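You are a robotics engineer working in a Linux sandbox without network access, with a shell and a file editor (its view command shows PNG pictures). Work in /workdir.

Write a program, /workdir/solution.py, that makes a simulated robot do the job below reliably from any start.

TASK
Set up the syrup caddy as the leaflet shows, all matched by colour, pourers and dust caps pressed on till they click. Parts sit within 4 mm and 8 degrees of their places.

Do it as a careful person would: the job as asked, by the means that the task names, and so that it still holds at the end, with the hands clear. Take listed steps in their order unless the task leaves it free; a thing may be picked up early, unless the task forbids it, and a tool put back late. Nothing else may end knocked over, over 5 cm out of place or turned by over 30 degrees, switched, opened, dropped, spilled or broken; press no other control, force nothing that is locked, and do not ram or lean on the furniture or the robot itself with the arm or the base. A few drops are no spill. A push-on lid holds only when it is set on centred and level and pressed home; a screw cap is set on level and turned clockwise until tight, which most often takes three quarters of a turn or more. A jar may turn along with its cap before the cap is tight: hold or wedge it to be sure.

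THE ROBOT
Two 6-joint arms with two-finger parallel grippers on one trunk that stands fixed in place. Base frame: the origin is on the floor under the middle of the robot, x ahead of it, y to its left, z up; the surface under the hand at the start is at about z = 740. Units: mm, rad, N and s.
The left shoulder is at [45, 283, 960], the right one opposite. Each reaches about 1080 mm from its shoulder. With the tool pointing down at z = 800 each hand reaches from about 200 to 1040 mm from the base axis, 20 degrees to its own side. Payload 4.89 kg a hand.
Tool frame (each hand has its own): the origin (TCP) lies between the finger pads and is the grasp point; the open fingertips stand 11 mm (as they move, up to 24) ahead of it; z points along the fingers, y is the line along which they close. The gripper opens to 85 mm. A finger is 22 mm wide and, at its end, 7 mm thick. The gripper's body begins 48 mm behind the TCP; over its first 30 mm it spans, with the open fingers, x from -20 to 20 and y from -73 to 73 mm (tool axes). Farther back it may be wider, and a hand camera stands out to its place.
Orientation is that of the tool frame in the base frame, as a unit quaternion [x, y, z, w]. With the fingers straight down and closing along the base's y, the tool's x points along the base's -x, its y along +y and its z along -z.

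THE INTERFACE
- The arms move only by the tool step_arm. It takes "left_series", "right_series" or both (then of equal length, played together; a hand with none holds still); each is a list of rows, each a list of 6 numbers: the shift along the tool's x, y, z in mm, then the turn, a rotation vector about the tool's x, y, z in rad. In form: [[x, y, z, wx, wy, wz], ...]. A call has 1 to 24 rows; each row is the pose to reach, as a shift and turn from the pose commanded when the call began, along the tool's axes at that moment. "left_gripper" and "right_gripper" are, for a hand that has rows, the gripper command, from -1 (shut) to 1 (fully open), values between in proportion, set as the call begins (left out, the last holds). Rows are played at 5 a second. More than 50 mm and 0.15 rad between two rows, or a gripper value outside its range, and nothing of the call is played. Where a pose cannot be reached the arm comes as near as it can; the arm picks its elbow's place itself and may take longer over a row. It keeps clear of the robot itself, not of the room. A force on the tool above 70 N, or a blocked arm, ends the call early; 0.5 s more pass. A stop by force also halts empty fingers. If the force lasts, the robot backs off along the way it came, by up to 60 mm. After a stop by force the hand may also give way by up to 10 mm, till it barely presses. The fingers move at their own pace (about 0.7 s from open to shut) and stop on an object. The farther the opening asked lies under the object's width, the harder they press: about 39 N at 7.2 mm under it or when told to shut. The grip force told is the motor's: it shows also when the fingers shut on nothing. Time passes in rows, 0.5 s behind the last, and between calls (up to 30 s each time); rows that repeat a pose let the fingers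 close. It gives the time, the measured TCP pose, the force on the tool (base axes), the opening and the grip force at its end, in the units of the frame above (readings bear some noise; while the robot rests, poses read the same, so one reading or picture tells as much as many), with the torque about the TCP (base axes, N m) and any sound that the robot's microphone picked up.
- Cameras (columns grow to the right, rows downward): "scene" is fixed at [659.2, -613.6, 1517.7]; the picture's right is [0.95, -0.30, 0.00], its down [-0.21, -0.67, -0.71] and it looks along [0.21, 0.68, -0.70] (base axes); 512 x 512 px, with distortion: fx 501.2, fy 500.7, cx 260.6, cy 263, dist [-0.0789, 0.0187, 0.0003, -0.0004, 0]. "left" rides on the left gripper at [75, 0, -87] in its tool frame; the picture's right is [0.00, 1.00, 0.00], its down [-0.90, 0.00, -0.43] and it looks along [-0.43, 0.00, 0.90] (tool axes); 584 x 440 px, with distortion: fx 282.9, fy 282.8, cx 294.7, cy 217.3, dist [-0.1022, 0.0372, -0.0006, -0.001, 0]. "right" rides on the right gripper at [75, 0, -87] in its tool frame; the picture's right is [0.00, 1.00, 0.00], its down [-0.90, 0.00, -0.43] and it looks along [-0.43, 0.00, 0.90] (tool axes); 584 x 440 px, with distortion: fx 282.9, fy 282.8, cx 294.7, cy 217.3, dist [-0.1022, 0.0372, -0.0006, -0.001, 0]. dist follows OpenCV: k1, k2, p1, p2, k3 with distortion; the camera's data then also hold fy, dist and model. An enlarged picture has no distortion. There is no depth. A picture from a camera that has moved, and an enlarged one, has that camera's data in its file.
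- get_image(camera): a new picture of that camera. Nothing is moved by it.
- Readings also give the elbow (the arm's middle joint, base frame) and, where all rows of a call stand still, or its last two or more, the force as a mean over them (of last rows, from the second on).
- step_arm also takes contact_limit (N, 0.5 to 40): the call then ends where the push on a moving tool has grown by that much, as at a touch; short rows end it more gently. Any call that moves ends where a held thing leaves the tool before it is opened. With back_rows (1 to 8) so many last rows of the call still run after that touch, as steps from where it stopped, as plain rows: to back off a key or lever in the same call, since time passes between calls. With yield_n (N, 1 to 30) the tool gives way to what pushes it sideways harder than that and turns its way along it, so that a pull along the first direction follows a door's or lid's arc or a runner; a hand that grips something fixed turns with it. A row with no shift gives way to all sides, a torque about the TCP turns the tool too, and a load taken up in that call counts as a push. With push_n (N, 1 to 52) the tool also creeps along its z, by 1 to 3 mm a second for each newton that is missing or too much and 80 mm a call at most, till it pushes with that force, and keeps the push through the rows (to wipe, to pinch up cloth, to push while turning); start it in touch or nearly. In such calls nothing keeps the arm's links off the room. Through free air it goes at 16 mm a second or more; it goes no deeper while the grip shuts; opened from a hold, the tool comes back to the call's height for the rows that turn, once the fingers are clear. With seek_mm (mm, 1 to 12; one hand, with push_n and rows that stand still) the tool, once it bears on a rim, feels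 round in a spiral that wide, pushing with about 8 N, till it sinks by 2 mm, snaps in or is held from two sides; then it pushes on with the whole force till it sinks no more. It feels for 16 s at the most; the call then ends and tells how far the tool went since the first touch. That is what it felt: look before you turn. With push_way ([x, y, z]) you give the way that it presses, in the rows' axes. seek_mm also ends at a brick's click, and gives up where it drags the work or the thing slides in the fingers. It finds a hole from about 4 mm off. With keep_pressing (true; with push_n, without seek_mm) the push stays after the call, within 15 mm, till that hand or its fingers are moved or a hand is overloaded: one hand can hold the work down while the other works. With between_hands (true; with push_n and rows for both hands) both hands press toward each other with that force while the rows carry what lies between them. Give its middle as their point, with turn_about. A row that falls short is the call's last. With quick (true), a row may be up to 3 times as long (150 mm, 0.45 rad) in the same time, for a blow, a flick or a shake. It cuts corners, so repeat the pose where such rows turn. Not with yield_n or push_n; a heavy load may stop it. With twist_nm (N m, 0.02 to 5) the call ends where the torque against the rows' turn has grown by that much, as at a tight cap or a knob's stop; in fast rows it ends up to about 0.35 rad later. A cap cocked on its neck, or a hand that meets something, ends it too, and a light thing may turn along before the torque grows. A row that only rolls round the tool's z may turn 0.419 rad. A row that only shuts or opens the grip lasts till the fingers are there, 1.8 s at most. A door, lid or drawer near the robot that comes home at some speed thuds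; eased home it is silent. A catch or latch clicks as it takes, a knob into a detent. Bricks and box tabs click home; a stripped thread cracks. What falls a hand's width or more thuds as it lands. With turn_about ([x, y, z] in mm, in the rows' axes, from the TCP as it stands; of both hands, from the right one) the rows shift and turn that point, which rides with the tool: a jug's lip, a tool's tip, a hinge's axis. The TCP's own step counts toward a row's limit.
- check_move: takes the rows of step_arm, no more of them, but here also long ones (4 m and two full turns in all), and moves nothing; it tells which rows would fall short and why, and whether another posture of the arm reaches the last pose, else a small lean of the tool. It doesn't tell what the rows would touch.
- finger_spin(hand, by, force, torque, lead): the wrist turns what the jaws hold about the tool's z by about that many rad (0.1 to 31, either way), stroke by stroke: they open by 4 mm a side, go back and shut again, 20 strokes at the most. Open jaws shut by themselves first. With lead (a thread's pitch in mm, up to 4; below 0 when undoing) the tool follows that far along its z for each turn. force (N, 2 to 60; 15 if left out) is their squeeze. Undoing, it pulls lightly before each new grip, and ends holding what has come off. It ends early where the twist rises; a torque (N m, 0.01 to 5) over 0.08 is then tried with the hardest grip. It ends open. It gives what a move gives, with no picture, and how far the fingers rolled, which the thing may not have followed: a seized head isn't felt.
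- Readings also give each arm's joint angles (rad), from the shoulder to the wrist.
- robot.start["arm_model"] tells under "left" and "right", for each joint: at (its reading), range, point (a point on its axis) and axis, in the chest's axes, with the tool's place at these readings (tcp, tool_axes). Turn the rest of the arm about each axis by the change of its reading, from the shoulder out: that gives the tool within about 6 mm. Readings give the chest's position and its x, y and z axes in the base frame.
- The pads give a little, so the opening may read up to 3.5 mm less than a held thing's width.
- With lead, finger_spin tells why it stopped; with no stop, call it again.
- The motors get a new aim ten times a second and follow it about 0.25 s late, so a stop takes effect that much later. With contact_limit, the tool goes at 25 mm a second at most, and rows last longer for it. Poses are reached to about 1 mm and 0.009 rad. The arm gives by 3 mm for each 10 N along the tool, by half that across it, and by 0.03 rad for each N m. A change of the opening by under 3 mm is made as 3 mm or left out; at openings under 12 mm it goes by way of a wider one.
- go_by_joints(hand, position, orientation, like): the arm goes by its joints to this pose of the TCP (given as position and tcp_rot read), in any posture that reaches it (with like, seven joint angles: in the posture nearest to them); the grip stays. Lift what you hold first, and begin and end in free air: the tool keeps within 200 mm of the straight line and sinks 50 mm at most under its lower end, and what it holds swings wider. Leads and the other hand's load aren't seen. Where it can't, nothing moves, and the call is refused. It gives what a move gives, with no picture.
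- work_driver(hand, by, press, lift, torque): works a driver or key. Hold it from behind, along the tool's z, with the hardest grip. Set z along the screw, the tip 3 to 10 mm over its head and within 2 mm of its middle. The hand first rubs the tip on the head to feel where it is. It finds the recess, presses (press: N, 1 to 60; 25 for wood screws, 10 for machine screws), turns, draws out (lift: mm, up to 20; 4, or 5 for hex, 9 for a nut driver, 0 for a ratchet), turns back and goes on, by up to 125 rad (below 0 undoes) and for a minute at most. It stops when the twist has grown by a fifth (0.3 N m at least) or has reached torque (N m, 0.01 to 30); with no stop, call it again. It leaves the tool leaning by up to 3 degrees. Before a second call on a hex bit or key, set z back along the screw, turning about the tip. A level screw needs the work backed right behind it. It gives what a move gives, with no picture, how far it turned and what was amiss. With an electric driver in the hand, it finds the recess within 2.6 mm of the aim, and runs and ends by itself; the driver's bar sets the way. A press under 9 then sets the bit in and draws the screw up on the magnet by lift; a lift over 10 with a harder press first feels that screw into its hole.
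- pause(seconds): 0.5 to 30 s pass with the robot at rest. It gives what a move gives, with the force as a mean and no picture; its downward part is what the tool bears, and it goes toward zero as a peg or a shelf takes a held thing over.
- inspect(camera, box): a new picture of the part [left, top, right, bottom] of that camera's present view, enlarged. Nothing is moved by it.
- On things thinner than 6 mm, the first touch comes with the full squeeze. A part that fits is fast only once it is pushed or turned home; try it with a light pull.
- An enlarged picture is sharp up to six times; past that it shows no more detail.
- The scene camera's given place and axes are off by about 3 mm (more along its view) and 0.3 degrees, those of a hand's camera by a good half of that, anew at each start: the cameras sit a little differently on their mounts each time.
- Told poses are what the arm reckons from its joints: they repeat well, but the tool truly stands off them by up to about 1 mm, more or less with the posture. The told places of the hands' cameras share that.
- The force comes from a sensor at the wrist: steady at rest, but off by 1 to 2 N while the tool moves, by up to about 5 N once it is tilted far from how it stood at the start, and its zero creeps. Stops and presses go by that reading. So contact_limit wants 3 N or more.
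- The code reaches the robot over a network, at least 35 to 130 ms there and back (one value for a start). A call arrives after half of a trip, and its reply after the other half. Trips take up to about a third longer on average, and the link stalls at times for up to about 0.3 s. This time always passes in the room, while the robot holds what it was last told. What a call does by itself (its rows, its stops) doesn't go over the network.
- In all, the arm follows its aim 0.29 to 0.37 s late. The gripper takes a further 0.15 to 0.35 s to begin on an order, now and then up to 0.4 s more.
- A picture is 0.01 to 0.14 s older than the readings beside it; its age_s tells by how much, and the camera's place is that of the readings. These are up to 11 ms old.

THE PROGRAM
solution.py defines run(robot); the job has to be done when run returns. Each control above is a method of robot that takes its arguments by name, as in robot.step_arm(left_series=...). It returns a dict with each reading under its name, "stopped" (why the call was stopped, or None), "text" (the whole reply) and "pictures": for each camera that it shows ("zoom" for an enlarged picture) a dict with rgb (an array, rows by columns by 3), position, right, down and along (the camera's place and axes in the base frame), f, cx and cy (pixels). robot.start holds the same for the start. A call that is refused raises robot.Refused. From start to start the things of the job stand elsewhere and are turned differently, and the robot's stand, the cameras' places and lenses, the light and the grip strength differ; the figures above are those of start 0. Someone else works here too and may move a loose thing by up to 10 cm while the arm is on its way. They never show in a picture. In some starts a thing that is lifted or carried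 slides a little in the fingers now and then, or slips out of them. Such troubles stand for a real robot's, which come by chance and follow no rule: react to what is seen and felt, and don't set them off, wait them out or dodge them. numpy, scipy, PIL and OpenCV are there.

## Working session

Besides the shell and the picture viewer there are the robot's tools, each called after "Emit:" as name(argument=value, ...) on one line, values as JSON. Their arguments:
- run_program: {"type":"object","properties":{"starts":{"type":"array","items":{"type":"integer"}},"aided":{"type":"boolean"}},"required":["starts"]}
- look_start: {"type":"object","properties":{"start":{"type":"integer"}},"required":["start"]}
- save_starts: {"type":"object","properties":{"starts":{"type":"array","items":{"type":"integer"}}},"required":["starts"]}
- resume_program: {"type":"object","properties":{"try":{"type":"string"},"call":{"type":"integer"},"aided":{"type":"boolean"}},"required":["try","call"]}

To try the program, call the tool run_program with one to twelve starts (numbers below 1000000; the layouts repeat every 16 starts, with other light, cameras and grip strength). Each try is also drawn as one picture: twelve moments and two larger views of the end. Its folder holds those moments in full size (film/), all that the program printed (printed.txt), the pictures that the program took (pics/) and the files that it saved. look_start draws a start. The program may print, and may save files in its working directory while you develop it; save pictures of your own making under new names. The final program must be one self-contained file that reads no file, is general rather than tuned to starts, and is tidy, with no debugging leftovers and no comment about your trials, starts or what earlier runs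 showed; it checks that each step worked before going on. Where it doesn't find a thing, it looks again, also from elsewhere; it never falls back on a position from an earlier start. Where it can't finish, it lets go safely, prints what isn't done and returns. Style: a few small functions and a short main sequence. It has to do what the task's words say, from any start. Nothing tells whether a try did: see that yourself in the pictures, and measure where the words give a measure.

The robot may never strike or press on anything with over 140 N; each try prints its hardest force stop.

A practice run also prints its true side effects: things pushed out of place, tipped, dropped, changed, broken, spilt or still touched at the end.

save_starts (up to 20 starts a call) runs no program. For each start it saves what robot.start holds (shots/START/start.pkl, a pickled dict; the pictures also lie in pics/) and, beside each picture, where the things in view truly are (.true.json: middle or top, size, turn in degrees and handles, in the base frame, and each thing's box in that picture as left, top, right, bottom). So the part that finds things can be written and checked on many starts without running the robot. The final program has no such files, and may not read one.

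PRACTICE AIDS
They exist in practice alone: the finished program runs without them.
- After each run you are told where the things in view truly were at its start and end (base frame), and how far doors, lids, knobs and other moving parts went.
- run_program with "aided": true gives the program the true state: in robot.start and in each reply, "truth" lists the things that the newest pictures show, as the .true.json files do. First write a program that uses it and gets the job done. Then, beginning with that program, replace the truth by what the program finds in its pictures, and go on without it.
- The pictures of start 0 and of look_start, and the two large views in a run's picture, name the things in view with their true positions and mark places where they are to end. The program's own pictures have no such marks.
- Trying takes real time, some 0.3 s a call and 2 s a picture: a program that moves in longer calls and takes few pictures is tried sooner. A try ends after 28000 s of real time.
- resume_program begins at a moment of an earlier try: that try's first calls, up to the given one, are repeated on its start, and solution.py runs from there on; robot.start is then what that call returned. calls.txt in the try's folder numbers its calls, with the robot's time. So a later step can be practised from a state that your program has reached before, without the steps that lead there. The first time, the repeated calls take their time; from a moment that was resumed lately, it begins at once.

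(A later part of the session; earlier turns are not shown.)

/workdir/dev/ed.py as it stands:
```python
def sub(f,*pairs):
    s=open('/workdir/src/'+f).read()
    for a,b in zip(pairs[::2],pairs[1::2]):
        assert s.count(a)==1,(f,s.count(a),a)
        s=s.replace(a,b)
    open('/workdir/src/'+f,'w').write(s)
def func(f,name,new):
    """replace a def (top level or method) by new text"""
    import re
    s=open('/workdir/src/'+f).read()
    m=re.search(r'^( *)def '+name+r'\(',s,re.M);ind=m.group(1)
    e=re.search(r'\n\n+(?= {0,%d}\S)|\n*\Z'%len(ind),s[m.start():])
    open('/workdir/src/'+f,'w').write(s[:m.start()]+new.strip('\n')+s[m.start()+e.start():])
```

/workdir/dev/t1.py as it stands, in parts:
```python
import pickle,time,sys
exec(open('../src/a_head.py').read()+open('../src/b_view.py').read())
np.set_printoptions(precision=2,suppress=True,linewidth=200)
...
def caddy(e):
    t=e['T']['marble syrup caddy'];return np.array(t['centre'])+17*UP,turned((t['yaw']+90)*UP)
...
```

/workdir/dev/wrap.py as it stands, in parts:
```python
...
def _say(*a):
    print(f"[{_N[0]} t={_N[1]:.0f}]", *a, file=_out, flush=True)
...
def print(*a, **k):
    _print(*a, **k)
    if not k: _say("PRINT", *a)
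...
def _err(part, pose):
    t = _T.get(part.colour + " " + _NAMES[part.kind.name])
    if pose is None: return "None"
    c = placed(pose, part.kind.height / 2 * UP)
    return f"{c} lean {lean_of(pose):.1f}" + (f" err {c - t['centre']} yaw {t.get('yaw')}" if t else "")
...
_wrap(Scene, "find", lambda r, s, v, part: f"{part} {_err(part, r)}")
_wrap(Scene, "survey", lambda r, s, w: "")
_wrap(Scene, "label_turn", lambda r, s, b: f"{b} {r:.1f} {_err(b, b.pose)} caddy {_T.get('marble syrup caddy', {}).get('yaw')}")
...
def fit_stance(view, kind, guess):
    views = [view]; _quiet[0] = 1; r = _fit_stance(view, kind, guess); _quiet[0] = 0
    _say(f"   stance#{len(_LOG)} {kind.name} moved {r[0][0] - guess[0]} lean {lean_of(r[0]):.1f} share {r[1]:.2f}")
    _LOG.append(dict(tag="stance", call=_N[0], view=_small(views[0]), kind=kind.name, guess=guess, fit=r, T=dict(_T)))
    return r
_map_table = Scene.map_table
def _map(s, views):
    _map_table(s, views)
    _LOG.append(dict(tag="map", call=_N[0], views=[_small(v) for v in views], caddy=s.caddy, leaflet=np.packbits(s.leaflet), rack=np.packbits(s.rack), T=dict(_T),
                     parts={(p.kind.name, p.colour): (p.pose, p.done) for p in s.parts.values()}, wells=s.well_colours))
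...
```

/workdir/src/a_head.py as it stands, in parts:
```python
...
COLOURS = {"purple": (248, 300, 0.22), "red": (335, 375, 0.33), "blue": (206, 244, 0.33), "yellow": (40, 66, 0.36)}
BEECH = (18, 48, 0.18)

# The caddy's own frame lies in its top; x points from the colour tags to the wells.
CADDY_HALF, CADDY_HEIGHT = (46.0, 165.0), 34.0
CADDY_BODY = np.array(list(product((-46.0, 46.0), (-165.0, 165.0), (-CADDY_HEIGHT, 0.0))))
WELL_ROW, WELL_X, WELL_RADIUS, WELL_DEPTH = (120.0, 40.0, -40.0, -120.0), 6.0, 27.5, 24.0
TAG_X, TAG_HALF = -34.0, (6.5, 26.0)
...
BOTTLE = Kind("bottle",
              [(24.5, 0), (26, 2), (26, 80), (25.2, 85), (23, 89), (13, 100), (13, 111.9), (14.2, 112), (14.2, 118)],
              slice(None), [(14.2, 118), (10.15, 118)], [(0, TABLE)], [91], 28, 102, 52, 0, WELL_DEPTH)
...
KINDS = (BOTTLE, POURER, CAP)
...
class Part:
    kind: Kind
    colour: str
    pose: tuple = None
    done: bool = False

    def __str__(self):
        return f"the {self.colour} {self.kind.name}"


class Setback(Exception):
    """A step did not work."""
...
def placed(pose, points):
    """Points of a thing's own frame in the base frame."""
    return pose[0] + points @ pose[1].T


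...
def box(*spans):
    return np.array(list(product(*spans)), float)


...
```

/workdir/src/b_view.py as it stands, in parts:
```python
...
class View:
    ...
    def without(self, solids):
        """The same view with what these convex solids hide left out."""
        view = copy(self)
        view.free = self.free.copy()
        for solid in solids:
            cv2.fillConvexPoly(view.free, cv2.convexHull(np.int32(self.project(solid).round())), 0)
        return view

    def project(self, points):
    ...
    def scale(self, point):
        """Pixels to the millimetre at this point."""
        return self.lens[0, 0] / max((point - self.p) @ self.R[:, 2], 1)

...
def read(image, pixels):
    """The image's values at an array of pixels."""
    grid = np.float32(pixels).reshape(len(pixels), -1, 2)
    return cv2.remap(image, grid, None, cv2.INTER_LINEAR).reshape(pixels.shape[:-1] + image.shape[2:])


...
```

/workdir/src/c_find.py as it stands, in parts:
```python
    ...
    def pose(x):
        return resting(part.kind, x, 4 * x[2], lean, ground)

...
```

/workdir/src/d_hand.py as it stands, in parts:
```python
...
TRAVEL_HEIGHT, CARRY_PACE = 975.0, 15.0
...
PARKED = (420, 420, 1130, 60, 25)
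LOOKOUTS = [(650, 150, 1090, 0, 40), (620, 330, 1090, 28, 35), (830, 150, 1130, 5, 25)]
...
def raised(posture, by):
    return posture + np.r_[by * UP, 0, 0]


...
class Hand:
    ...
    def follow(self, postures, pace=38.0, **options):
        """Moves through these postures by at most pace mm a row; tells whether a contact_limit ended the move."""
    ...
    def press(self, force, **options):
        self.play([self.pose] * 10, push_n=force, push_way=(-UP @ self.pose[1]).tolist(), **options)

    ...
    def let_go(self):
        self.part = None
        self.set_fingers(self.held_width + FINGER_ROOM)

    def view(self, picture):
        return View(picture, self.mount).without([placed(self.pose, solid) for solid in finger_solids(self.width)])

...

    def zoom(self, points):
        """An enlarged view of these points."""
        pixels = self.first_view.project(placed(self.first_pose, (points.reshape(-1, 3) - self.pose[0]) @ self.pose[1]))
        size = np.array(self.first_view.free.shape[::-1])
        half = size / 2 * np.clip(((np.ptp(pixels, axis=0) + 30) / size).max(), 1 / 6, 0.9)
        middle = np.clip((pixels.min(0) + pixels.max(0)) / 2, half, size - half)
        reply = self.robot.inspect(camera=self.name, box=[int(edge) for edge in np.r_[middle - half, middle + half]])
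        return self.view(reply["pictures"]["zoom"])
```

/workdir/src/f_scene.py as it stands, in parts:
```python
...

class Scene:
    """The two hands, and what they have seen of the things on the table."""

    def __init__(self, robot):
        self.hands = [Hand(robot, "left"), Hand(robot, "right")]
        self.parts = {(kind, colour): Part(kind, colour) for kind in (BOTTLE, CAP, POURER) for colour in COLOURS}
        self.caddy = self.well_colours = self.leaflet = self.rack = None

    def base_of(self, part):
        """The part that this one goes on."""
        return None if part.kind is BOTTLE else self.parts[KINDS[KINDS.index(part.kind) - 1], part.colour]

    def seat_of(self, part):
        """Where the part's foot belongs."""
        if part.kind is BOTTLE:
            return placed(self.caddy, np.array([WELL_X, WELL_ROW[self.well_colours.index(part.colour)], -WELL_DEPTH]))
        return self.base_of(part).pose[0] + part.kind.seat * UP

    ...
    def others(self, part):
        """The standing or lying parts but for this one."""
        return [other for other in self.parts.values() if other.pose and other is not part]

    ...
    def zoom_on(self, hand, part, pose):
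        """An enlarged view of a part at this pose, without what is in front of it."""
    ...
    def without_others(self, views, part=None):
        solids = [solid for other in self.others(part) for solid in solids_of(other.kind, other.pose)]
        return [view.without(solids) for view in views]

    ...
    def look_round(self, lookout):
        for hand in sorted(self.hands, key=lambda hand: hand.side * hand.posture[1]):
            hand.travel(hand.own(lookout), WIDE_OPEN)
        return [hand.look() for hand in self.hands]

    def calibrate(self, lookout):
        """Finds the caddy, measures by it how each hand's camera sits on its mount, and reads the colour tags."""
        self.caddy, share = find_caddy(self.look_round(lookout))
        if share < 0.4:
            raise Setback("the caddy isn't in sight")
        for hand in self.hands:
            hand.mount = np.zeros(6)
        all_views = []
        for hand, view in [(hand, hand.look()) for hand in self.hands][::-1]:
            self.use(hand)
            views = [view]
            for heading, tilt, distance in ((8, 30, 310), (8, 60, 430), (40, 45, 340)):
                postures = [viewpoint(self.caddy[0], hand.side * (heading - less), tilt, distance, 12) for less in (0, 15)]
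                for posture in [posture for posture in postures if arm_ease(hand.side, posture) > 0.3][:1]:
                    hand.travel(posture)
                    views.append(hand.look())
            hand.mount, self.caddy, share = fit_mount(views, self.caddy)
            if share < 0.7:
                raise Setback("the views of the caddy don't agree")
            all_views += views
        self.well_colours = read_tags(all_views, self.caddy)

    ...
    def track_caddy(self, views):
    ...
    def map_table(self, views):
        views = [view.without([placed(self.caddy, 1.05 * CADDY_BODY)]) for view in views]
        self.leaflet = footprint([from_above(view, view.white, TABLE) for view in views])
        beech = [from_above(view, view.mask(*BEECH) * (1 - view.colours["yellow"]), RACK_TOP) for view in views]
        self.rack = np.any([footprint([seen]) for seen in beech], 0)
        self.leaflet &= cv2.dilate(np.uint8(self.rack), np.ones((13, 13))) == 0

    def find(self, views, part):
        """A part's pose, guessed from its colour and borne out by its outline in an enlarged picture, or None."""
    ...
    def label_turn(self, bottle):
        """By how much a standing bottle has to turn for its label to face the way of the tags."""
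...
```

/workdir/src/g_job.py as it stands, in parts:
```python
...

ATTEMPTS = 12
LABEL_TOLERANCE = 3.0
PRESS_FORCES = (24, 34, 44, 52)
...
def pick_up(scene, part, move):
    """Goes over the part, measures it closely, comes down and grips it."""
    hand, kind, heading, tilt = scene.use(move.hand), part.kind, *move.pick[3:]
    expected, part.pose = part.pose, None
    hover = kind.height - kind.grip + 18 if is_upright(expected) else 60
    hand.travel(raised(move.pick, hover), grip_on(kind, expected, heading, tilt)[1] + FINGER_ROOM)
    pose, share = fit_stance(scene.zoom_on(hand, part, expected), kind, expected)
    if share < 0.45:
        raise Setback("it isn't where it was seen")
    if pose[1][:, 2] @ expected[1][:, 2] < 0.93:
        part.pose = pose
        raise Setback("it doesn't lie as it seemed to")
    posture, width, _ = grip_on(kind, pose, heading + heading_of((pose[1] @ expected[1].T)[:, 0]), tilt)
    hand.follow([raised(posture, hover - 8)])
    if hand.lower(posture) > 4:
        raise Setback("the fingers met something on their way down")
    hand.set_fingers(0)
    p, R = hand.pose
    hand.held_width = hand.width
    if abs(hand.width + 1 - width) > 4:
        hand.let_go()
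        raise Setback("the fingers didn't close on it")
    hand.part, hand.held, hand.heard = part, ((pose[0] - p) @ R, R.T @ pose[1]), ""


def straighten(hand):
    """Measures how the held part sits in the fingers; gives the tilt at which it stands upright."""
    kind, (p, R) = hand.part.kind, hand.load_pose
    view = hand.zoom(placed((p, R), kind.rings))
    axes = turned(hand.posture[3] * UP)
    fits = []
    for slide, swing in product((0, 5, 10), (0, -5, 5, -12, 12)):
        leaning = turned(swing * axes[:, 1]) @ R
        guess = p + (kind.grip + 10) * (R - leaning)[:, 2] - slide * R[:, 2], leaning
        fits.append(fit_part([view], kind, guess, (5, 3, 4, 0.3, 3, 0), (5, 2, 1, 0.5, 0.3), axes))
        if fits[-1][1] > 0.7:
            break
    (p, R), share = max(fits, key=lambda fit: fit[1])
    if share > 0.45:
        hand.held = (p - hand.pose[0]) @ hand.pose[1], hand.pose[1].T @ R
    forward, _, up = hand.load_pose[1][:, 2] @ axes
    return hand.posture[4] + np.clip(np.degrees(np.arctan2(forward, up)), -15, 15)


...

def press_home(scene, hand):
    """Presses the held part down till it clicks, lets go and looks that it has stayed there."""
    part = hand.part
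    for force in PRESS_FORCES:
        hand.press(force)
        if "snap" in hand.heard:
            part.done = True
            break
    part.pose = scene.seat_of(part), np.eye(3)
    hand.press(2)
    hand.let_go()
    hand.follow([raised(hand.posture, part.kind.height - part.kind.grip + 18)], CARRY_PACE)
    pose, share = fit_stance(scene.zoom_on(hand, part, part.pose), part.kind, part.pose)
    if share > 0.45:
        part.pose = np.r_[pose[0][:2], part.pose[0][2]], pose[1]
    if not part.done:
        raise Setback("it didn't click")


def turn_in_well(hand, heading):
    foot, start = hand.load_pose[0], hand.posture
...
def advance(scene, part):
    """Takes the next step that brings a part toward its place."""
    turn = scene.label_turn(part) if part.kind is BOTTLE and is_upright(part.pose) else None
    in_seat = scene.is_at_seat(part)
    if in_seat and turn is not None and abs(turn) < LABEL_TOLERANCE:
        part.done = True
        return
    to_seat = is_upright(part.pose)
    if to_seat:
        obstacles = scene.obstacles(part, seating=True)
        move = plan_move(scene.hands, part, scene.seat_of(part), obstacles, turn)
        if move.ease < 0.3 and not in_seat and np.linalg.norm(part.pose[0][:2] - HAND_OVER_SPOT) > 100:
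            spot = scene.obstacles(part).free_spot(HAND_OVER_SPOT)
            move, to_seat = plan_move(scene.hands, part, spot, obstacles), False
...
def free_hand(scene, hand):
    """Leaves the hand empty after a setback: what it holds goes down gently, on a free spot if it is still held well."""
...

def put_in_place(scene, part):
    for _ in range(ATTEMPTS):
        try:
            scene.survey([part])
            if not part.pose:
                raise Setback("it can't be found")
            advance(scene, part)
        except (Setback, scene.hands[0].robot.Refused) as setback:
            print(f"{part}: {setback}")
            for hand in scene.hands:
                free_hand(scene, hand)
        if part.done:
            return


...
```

```bash
cd /workdir/dev; python3 - <<'EOF'
from ed import *
func('d_hand.py','zoom','''
    def zoom(self, points):
        """An enlarged view of these points, with no more than six pixels to the millimetre."""
        points = placed(self.first_pose, (points.reshape(-1, 3) - self.pose[0]) @ self.pose[1])
        pixels, size = self.first_view.project(points), np.array(self.first_view.free.shape[::-1])
        part = max(*(np.ptp(pixels, axis=0) + 30) / size, self.first_view.scale(points.mean(0)) / 6)
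        half = size / 2 * np.clip(part, 1 / 6, 0.9)
        middle = np.clip((pixels.min(0) + pixels.max(0)) / 2, half, size - half)
        reply = self.robot.inspect(camera=self.name, box=[int(edge) for edge in np.r_[middle - half, middle + half]])
        return self.view(reply["pictures"]["zoom"])
''')
sub('a_head.py',"    done: bool = False\n","    done: bool = False\n    steps: int = 0\n    setbacks: int = 0\n",
"BEECH = (18, 48, 0.18)\n","BEECH = (18, 48, 0.18)\n\n# The share of a model's edges that a picture has to bear out.\nBORNE_OUT = 0.42\n")
import re,glob
for f in ('f_scene.py','g_job.py'):
    s=open('/workdir/src/'+f).read()
    s=s.replace('share < 0.45','share < BORNE_OUT').replace('share > 0.45','share > BORNE_OUT').replace('share < 0.4:','share < BORNE_OUT:')
    open('/workdir/src/'+f,'w').write(s)
func('f_scene.py','survey','''
    def survey(self):
        """Looks whether things are still where they were and finds those that aren't, from elsewhere if need be."""
        for lookout in LOOKOUTS:
            views = self.look_round(lookout)
            self.track_caddy(views)
            if lookout is LOOKOUTS[0]:
                self.map_table(views)
            tags = placed(self.caddy, box((TAG_X - 9, TAG_X + 9), (-150, 150), [0]))
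            views = [view.without([tags]) for view in views]
            for part in self.others(None):
                if likeness(self.without_others(views, part), part, part.pose, 0.6) < (0.2 if part.done else 0.4):
                    part.pose, part.done = None, False
            for part in [part for part in self.parts.values() if part.steps < MOST_STEPS] * 2:
                part.pose = part.pose or self.find(views, part)
            if all(part.pose or part.steps >= MOST_STEPS for part in self.parts.values()):
                return
''')
sub('f_scene.py',"class Scene:","MOST_STEPS = 12\n\n\nclass Scene:")
sub('g_job.py',"ATTEMPTS = 12\n","","for slide, swing in product((0, 5, 10), (0, -5, 5, -12, 12)):","for swing, slide in product((0, -3, 3, -7, 7, -12, 12), (0, 4, 9)):",
"""        if fits[-1][1] > 0.7:
""","""        if fits[-1][1] > 0.72:
""")
func('g_job.py','press_home','''
def press_home(scene, hand):
    """Presses the held part down till it clicks, lets go and looks that it has stayed there."""
    part = hand.part
    for force in PRESS_FORCES:
        hand.press(force)
        if "snap" in hand.heard:
            part.clicked = True
            break
    hand.press(2)
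    hand.let_go()
    hand.follow([raised(hand.posture, part.kind.height - part.kind.grip + 18)], CARRY_PACE)
    seated = scene.seat_of(part), np.eye(3)
    (p, R), share = fit_stance(scene.zoom_on(hand, part, seated), part.kind, seated)
    if share < BORNE_OUT:
        raise Setback("it isn't on its seat")
    part.pose, part.done = (np.r_[p[:2], seated[0][2]], R), part.clicked
    if not part.done:
        raise Setback("it didn't click")
''')
sub('a_head.py',"    done: bool = False\n","    clicked: bool = False\n    done: bool = False\n")
sub('g_job.py',"""    if in_seat and turn is not None and abs(turn) < LABEL_TOLERANCE:
""","""    if in_seat and (part.clicked or turn is not None and abs(turn) < LABEL_TOLERANCE):
""","""    turn = scene.label_turn(part) if""","""    if not part.pose:
        raise Setback("it can't be found")
    turn = scene.label_turn(part) if""")
s=open('/workdir/src/g_job.py').read()
s=s[:s.index('def put_in_place')]+'''def next_part(scene):
    """Bottles come before pourers and pourers before caps; among them, the one nearest to the caddy."""
    def rank(part):
        return KINDS.index(part.kind), part.setbacks, np.linalg.norm(part.pose[0] - scene.caddy[0]) if part.pose else np.inf

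    return min((part for part in scene.parts.values()
                if not part.done and part.steps < MOST_STEPS and (part.kind is BOTTLE or scene.base_of(part).done)),
               key=rank, default=None)


def get_ready(scene):
    for hand in scene.hands:
        if abs(hand.posture[1]) > PARKED[1]:
            hand.follow([np.r_[hand.posture[0], hand.side * 250, PARKED[2], hand.posture[3:]]])
    for lookout in LOOKOUTS[:1] + LOOKOUTS:
        try:
            return scene.calibrate(lookout)
        except Setback as setback:
            print(setback)
    raise Setback("the caddy wasn't found")


def run(robot):
    scene = Scene(robot)
    try:
        get_ready(scene)
        scene.survey()
        while part := next_part(scene):
            part.steps += 1
            try:
                advance(scene, part)
            except (Setback, robot.Refused) as setback:
                print(f"{part}: {setback}")
                part.setbacks += 1
                for hand in scene.hands:
                    free_hand(scene, hand)
            with suppress(Setback, robot.Refused):
                scene.survey()
    except (Setback, robot.Refused) as setback:
        print(setback)
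    left = [str(part) for part in scene.parts.values() if not part.done]
    print("Not done: " + ", ".join(left) if left else "The caddy is set up.")
'''
open('/workdir/src/g_job.py','w').write(s)
s=open('wrap.py').read()
s=s.replace('lambda r, s, w: "")','lambda r, s: "")')
s=s.replace('''def _map(s, views):''','''_likeness = likeness
def likeness(views, part, pose, unseen=0.0):
    r = _likeness(views, part, pose, unseen)
    if unseen and r < 0.45: _say(f"   likeness {part} done {part.done} {r:.2f} {_err(part, pose)}")
    return r
def _map(s, views):''')
open('wrap.py','w').write(s)
EOF
cd ..; dev/build.sh dev/wrap.py
```

```text
1297 solution.py
```

Emit:
run_program(starts=[0,2,6,7,8,9,10,11], aided=true)

```text
start 0: the program ran to its end; ended at 710 s after 400 calls; force stops 0; side effects: none; picture: runs/019_start0/film.png
truly, at the start (base frame, mm): marble syrup caddy middle [872.0, 128.0, 757.0], turned -80.0 degrees; purple syrup bottle middle [726.0, 222.0, 799.0], turned -126.0 degrees; red syrup bottle middle [960.0, 441.0, 799.0], turned -71.0 degrees; blue syrup bottle middle [955.0, 357.0, 799.0], turned -69.0 degrees; yellow syrup bottle middle [845.0, 385.0, 799.0], turned -123.0 degrees; purple pourer middle [945.0, -251.0, 776.0], turned -92.0 degrees; purple dust cap middle [862.0, -165.0, 759.0], turned -123.0 degrees; red pourer middle [948.0, -135.0, 776.0], turned -92.0 degrees; red dust cap middle [823.0, -281.0, 759.0], turned -59.0 degrees; blue pourer middle [943.0, -309.0, 776.0], turned -92.0 degrees; blue dust cap middle [747.0, -44.0, 759.0], turned -71.0 degrees; yellow pourer middle [947.0, -193.0, 776.0], turned -92.0 degrees; yellow dust cap middle [716.0, -198.0, 759.0], turned -105.0 degrees
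truly, at the end (base frame, mm): marble syrup caddy middle [872.0, 128.0, 757.0], turned -80.0 degrees; purple syrup bottle middle [856.0, 247.0, 809.0], turned -79.0 degrees; red syrup bottle middle [872.0, 168.0, 809.0], turned -80.0 degrees; blue syrup bottle middle [885.0, 89.0, 809.0], turned -80.0 degrees; yellow syrup bottle middle [900.0, 11.0, 809.0], turned -80.0 degrees; purple pourer middle [856.0, 247.0, 882.0], turned -37.0 degrees; purple dust cap middle [856.0, 247.0, 901.0], turned -114.0 degrees; red pourer middle [872.0, 168.0, 882.0], turned -59.0 degrees; red dust cap middle [872.0, 168.0, 901.0], turned -36.0 degrees; blue pourer middle [885.0, 89.0, 882.0], turned -74.0 degrees; blue dust cap middle [885.0, 89.0, 901.0], turned -84.0 degrees; yellow pourer middle [900.0, 11.0, 882.0], turned -44.0 degrees; yellow dust cap middle [900.0, 11.0, 901.0], turned -117.0 degrees
The caddy is set up.

start 2: the program ran to its end; ended at 677 s after 391 calls; force stops 0; side effects: none; picture: runs/019_start2/film.png
truly, at the start (base frame, mm): marble syrup caddy middle [893.0, 135.0, 757.0], turned -102.0 degrees; purple syrup bottle middle [858.0, 374.0, 799.0], turned -85.0 degrees; red syrup bottle middle [961.0, 436.0, 799.0], turned -112.0 degrees; blue syrup bottle middle [972.0, 358.0, 799.0], turned -90.0 degrees; yellow syrup bottle middle [757.0, 338.0, 799.0], turned -71.0 degrees; purple pourer middle [930.0, -211.0, 776.0], turned -87.0 degrees; purple dust cap middle [749.0, -94.0, 759.0], turned -64.0 degrees; red pourer middle [924.0, -95.0, 776.0], turned -87.0 degrees; red dust cap middle [796.0, -160.0, 759.0], turned -124.0 degrees; blue pourer middle [933.0, -269.0, 776.0], turned -87.0 degrees; blue dust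 cap middle [727.0, -16.0, 759.0], turned -75.0 degrees; yellow pourer middle [927.0, -153.0, 776.0], turned -87.0 degrees; yellow dust cap middle [858.0, -127.0, 759.0], turned -89.0 degrees; beech pourer rest middle [928.0, -182.0, 751.0], turned -87.0 degrees
truly, at the end (base frame, mm): marble syrup caddy middle [893.0, 135.0, 757.0], turned -102.0 degrees; purple syrup bottle middle [922.0, 252.0, 809.0], turned -101.0 degrees; red syrup bottle middle [907.0, 172.0, 809.0], turned -102.0 degrees; blue syrup bottle middle [890.0, 94.0, 809.0], turned -101.0 degrees; yellow syrup bottle middle [874.0, 16.0, 809.0], turned -102.0 degrees; purple pourer middle [922.0, 252.0, 882.0], turned -24.0 degrees; purple dust cap middle [922.0, 252.0, 901.0], turned -69.0 degrees; red pourer middle [907.0, 172.0, 882.0], turned -75.0 degrees; red dust cap middle [907.0, 172.0, 901.0], turned -137.0 degrees; blue pourer middle [890.0, 94.0, 882.0], turned -75.0 degrees; blue dust cap middle [890.0, 94.0, 901.0], turned -88.0 degrees; yellow pourer middle [874.0, 16.0, 882.0], turned -48.0 degrees; yellow dust cap middle [874.0, 16.0, 901.0], turned -99.0 degrees; beech pourer rest middle [928.0, -182.0, 751.0], turned -87.0 degrees
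The caddy is set up.

start 6: the program ran to its end; ended at 697 s after 399 calls; force stops 0; side effects: none; picture: runs/019_start6/film.png
truly, at the start (base frame, mm): marble syrup caddy middle [860.0, 118.0, 757.0], turned -106.0 degrees; purple syrup bottle middle [765.0, 367.0, 799.0], turned -69.0 degrees; red syrup bottle middle [1073.0, 427.0, 799.0], turned -62.0 degrees; blue syrup bottle middle [904.0, 362.0, 799.0], turned -101.0 degrees; yellow syrup bottle middle [863.0, 482.0, 799.0], turned -120.0 degrees; purple pourer middle [955.0, -243.0, 776.0], turned -73.0 degrees; purple dust cap middle [815.0, -157.0, 759.0], turned -93.0 degrees; red pourer middle [920.0, -132.0, 776.0], turned -73.0 degrees; red dust cap middle [787.0, -281.0, 759.0], turned -74.0 degrees; blue pourer middle [972.0, -299.0, 776.0], turned -73.0 degrees; blue dust cap middle [833.0, -103.0, 759.0], turned -113.0 degrees; yellow pourer middle [938.0, -188.0, 776.0], turned -73.0 degrees; yellow dust cap middle [774.0, -178.0, 759.0], turned -77.0 degrees
truly, at the end (base frame, mm): marble syrup caddy middle [861.0, 118.0, 757.0], turned -106.0 degrees; purple syrup bottle middle [899.0, 232.0, 809.0], turned -104.0 degrees; red syrup bottle middle [877.0, 155.0, 809.0], turned -105.0 degrees; blue syrup bottle middle [856.0, 78.0, 809.0], turned -105.0 degrees; yellow syrup bottle middle [835.0, -1.0, 809.0], turned -107.0 degrees; purple pourer middle [899.0, 232.0, 882.0], turned -25.0 degrees; purple dust cap middle [899.0, 232.0, 901.0], turned -89.0 degrees; red pourer middle [877.0, 155.0, 882.0], turned -25.0 degrees; red dust cap middle [877.0, 155.0, 901.0], turned -53.0 degrees; blue pourer middle [856.0, 78.0, 882.0], turned -61.0 degrees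; blue dust cap middle [856.0, 78.0, 901.0], turned -110.0 degrees; yellow pourer middle [835.0, -1.0, 882.0], turned -52.0 degrees; yellow dust cap middle [835.0, -1.0, 901.0], turned -90.0 degrees
The caddy is set up.

start 7: the program ran to its end; ended at 751 s after 430 calls; force stops 0; side effects: none; picture: runs/019_start7/film.png
truly, at the start (base frame, mm): marble syrup caddy middle [923.0, 118.0, 757.0], turned -86.0 degrees; purple syrup bottle middle [721.0, 227.0, 799.0], turned -117.0 degrees; red syrup bottle middle [856.0, 345.0, 799.0], turned -110.0 degrees; blue syrup bottle middle [953.0, 399.0, 799.0], turned -71.0 degrees; yellow syrup bottle middle [732.0, 448.0, 799.0], turned -92.0 degrees; purple pourer middle [934.0, -262.0, 776.0], turned -94.0 degrees; purple dust cap middle [720.0, -32.0, 759.0], turned -85.0 degrees; red pourer middle [942.0, -146.0, 776.0], turned -94.0 degrees; red dust cap middle [782.0, -267.0, 759.0], turned -117.0 degrees; blue pourer middle [930.0, -320.0, 776.0], turned -94.0 degrees; blue dust cap middle [813.0, 21.0, 759.0], turned -59.0 degrees; yellow pourer middle [938.0, -204.0, 776.0], turned -94.0 degrees; yellow dust cap middle [859.0, -161.0, 759.0], turned -128.0 degrees
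truly, at the end (base frame, mm): marble syrup caddy middle [923.0, 118.0, 757.0], turned -86.0 degrees; purple syrup bottle middle [920.0, 237.0, 809.0], turned -88.0 degrees; red syrup bottle middle [926.0, 158.0, 809.0], turned -86.0 degrees; blue syrup bottle middle [932.0, 79.0, 809.0], turned -88.0 degrees; yellow syrup bottle middle [938.0, -1.0, 809.0], turned -86.0 degrees; purple pourer middle [920.0, 237.0, 882.0], turned -57.0 degrees; purple dust cap middle [920.0, 237.0, 901.0], turned -95.0 degrees; red pourer middle [926.0, 158.0, 882.0], turned -45.0 degrees; red dust cap middle [926.0, 158.0, 901.0], turned -100.0 degrees; blue pourer middle [932.0, 79.0, 882.0], turned -73.0 degrees; blue dust cap middle [932.0, 79.0, 901.0], turned -70.0 degrees; yellow pourer middle [938.0, -1.0, 882.0], turned -48.0 degrees; yellow dust cap middle [938.0, -1.0, 901.0], turned -117.0 degrees
The caddy is set up.

start 8: the program ran to its end; ended at 711 s after 381 calls; force stops 0; side effects: none; picture: runs/019_start8/film.png
truly, at the start (base frame, mm): marble syrup caddy middle [837.0, 134.0, 757.0], turned -106.0 degrees; purple syrup bottle middle [803.0, 357.0, 799.0], turned -109.0 degrees; red syrup bottle middle [980.0, 445.0, 799.0], turned -86.0 degrees; blue syrup bottle middle [1005.0, 317.0, 799.0], turned -67.0 degrees; yellow syrup bottle middle [791.0, 476.0, 799.0], turned -65.0 degrees; purple pourer middle [929.0, -197.0, 776.0], turned -82.0 degrees; purple dust cap middle [759.0, -80.0, 759.0], turned -108.0 degrees; red pourer middle [913.0, -82.0, 776.0], turned -82.0 degrees; red dust cap middle [830.0, -282.0, 759.0], turned -71.0 degrees; blue pourer middle [938.0, -254.0, 776.0], turned -82.0 degrees; blue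 dust cap middle [844.0, -70.0, 759.0], turned -109.0 degrees; yellow pourer middle [921.0, -140.0, 776.0], turned -82.0 degrees; yellow dust cap middle [817.0, -158.0, 759.0], turned -57.0 degrees; beech pourer rest middle [925.0, -168.0, 751.0], turned -82.0 degrees
truly, at the end (base frame, mm): marble syrup caddy middle [837.0, 134.0, 757.0], turned -106.0 degrees; purple syrup bottle middle [876.0, 248.0, 809.0], turned -106.0 degrees; red syrup bottle middle [854.0, 171.0, 809.0], turned -108.0 degrees; blue syrup bottle middle [833.0, 94.0, 809.0], turned -106.0 degrees; yellow syrup bottle middle [809.0, 18.0, 809.0], turned -107.0 degrees; purple pourer middle [876.0, 248.0, 882.0], turned -49.0 degrees; purple dust cap middle [876.0, 248.0, 901.0], turned -117.0 degrees; red pourer middle [854.0, 171.0, 882.0], turned -32.0 degrees; red dust cap middle [854.0, 171.0, 901.0], turned -63.0 degrees; blue pourer middle [833.0, 94.0, 882.0], turned -70.0 degrees; blue dust cap middle [833.0, 94.0, 901.0], turned -141.0 degrees; yellow pourer middle [809.0, 18.0, 882.0], turned -46.0 degrees; yellow dust cap middle [809.0, 18.0, 901.0], turned -45.0 degrees; beech pourer rest middle [926.0, -168.0, 751.0], turned -82.0 degrees
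The caddy is set up.

start 9: the program ran to its end; ended at 702 s after 402 calls; force stops 0; side effects: none; picture: runs/019_start9/film.png
truly, at the start (base frame, mm): marble syrup caddy middle [869.0, 136.0, 757.0], turned -102.0 degrees; purple syrup bottle middle [770.0, 366.0, 799.0], turned -98.0 degrees; red syrup bottle middle [1024.0, 441.0, 799.0], turned -88.0 degrees; blue syrup bottle middle [873.0, 369.0, 799.0], turned -65.0 degrees; yellow syrup bottle middle [860.0, 480.0, 799.0], turned -80.0 degrees; purple pourer middle [929.0, -254.0, 776.0], turned -101.0 degrees; purple dust cap middle [735.0, -123.0, 759.0], turned -120.0 degrees; red pourer middle [950.0, -140.0, 776.0], turned -101.0 degrees; red dust cap middle [783.0, -205.0, 759.0], turned -56.0 degrees; blue pourer middle [918.0, -311.0, 776.0], turned -101.0 degrees; blue dust cap middle [729.0, -20.0, 759.0], turned -98.0 degrees; yellow pourer middle [940.0, -197.0, 776.0], turned -101.0 degrees; yellow dust cap middle [830.0, -110.0, 759.0], turned -65.0 degrees
truly, at the end (base frame, mm): marble syrup caddy middle [869.0, 136.0, 757.0], turned -102.0 degrees; purple syrup bottle middle [899.0, 251.0, 809.0], turned -102.0 degrees; red syrup bottle middle [882.0, 174.0, 809.0], turned -102.0 degrees; blue syrup bottle middle [866.0, 94.0, 809.0], turned -99.0 degrees; yellow syrup bottle middle [849.0, 17.0, 809.0], turned -103.0 degrees; purple pourer middle [899.0, 251.0, 882.0], turned -30.0 degrees; purple dust cap middle [899.0, 251.0, 901.0], turned -127.0 degrees; red pourer middle [882.0, 174.0, 882.0], turned -73.0 degrees; red dust cap middle [882.0, 174.0, 901.0], turned -62.0 degrees; blue pourer middle [866.0, 94.0, 882.0], turned -88.0 degrees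; blue dust cap middle [866.0, 94.0, 901.0], turned -110.0 degrees; yellow pourer middle [849.0, 17.0, 882.0], turned -52.0 degrees; yellow dust cap middle [849.0, 17.0, 901.0], turned -76.0 degrees; beech pourer rest middle [934.0, -225.0, 751.0], turned -101.0 degrees
The caddy is set up.

start 10: the program ran to its end; ended at 717 s after 400 calls; force stops 0; side effects: none; picture: runs/019_start10/film.png
truly, at the start (base frame, mm): marble syrup caddy middle [852.0, 137.0, 757.0], turned -113.0 degrees; purple syrup bottle middle [861.0, 359.0, 799.0], turned -114.0 degrees; red syrup bottle middle [991.0, 442.0, 799.0], turned -73.0 degrees; blue syrup bottle middle [1025.0, 362.0, 799.0], turned -72.0 degrees; yellow syrup bottle middle [877.0, 487.0, 799.0], turned -53.0 degrees; purple pourer middle [917.0, -221.0, 776.0], turned -93.0 degrees; purple dust cap middle [767.0, -86.0, 759.0], turned -124.0 degrees; red pourer middle [924.0, -105.0, 776.0], turned -93.0 degrees; red dust cap middle [753.0, -261.0, 759.0], turned -101.0 degrees; blue pourer middle [913.0, -279.0, 776.0], turned -93.0 degrees; blue dust cap middle [852.0, -66.0, 759.0], turned -72.0 degrees; yellow pourer middle [920.0, -163.0, 776.0], turned -93.0 degrees; yellow dust cap middle [842.0, -174.0, 759.0], turned -116.0 degrees
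truly, at the end (base frame, mm): marble syrup caddy middle [852.0, 138.0, 757.0], turned -113.0 degrees; purple syrup bottle middle [905.0, 245.0, 809.0], turned -112.0 degrees; red syrup bottle middle [873.0, 173.0, 809.0], turned -114.0 degrees; blue syrup bottle middle [841.0, 99.0, 809.0], turned -114.0 degrees; yellow syrup bottle middle [811.0, 26.0, 809.0], turned -112.0 degrees; purple pourer middle [905.0, 245.0, 882.0], turned -33.0 degrees; purple dust cap middle [905.0, 245.0, 901.0], turned -124.0 degrees; red pourer middle [873.0, 173.0, 882.0], turned -84.0 degrees; red dust cap middle [873.0, 173.0, 901.0], turned -78.0 degrees; blue pourer middle [841.0, 99.0, 882.0], turned -81.0 degrees; blue dust cap middle [841.0, 99.0, 901.0], turned -100.0 degrees; yellow pourer middle [811.0, 26.0, 882.0], turned -49.0 degrees; yellow dust cap middle [811.0, 26.0, 901.0], turned -104.0 degrees; beech pourer rest middle [919.0, -191.0, 751.0], turned -93.0 degrees
The caddy is set up.

start 11: the program ran to its end; ended at 727 s after 406 calls; force stops 0; side effects: none; picture: runs/019_start11/film.png
truly, at the start (base frame, mm): marble syrup caddy middle [927.0, 138.0, 757.0], turned -104.0 degrees; purple syrup bottle middle [747.0, 262.0, 799.0], turned -58.0 degrees; red syrup bottle middle [1056.0, 458.0, 799.0], turned -122.0 degrees; blue syrup bottle middle [940.0, 403.0, 799.0], turned -73.0 degrees; yellow syrup bottle middle [805.0, 402.0, 799.0], turned -69.0 degrees; purple pourer middle [947.0, -212.0, 776.0], turned -103.0 degrees; purple dust cap middle [875.0, -150.0, 759.0], turned -75.0 degrees; red pourer middle [974.0, -99.0, 776.0], turned -103.0 degrees; red dust cap middle [753.0, -158.0, 759.0], turned -98.0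 degrees; blue pourer middle [933.0, -268.0, 776.0], turned -103.0 degrees; blue dust cap middle [857.0, -88.0, 759.0], turned -104.0 degrees; yellow pourer middle [960.0, -155.0, 776.0], turned -103.0 degrees; yellow dust cap middle [786.0, -221.0, 759.0], turned -120.0 degrees
truly, at the end (base frame, mm): marble syrup caddy middle [927.0, 138.0, 757.0], turned -104.0 degrees; purple syrup bottle middle [961.0, 252.0, 809.0], turned -104.0 degrees; red syrup bottle middle [943.0, 176.0, 809.0], turned -103.0 degrees; blue syrup bottle middle [923.0, 97.0, 809.0], turned -104.0 degrees; yellow syrup bottle middle [903.0, 20.0, 809.0], turned -104.0 degrees; purple pourer middle [961.0, 252.0, 882.0], turned -28.0 degrees; purple dust cap middle [961.0, 252.0, 901.0], turned -63.0 degrees; red pourer middle [943.0, 176.0, 882.0], turned -68.0 degrees; red dust cap middle [943.0, 176.0, 901.0], turned -109.0 degrees; blue pourer middle [923.0, 97.0, 882.0], turned -88.0 degrees; blue dust cap middle [923.0, 97.0, 901.0], turned -127.0 degrees; yellow pourer middle [903.0, 20.0, 882.0], turned -62.0 degrees; yellow dust cap middle [903.0, 20.0, 901.0], turned -109.0 degrees
the blue dust cap: it isn't where it was seen
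The caddy is set up.
```

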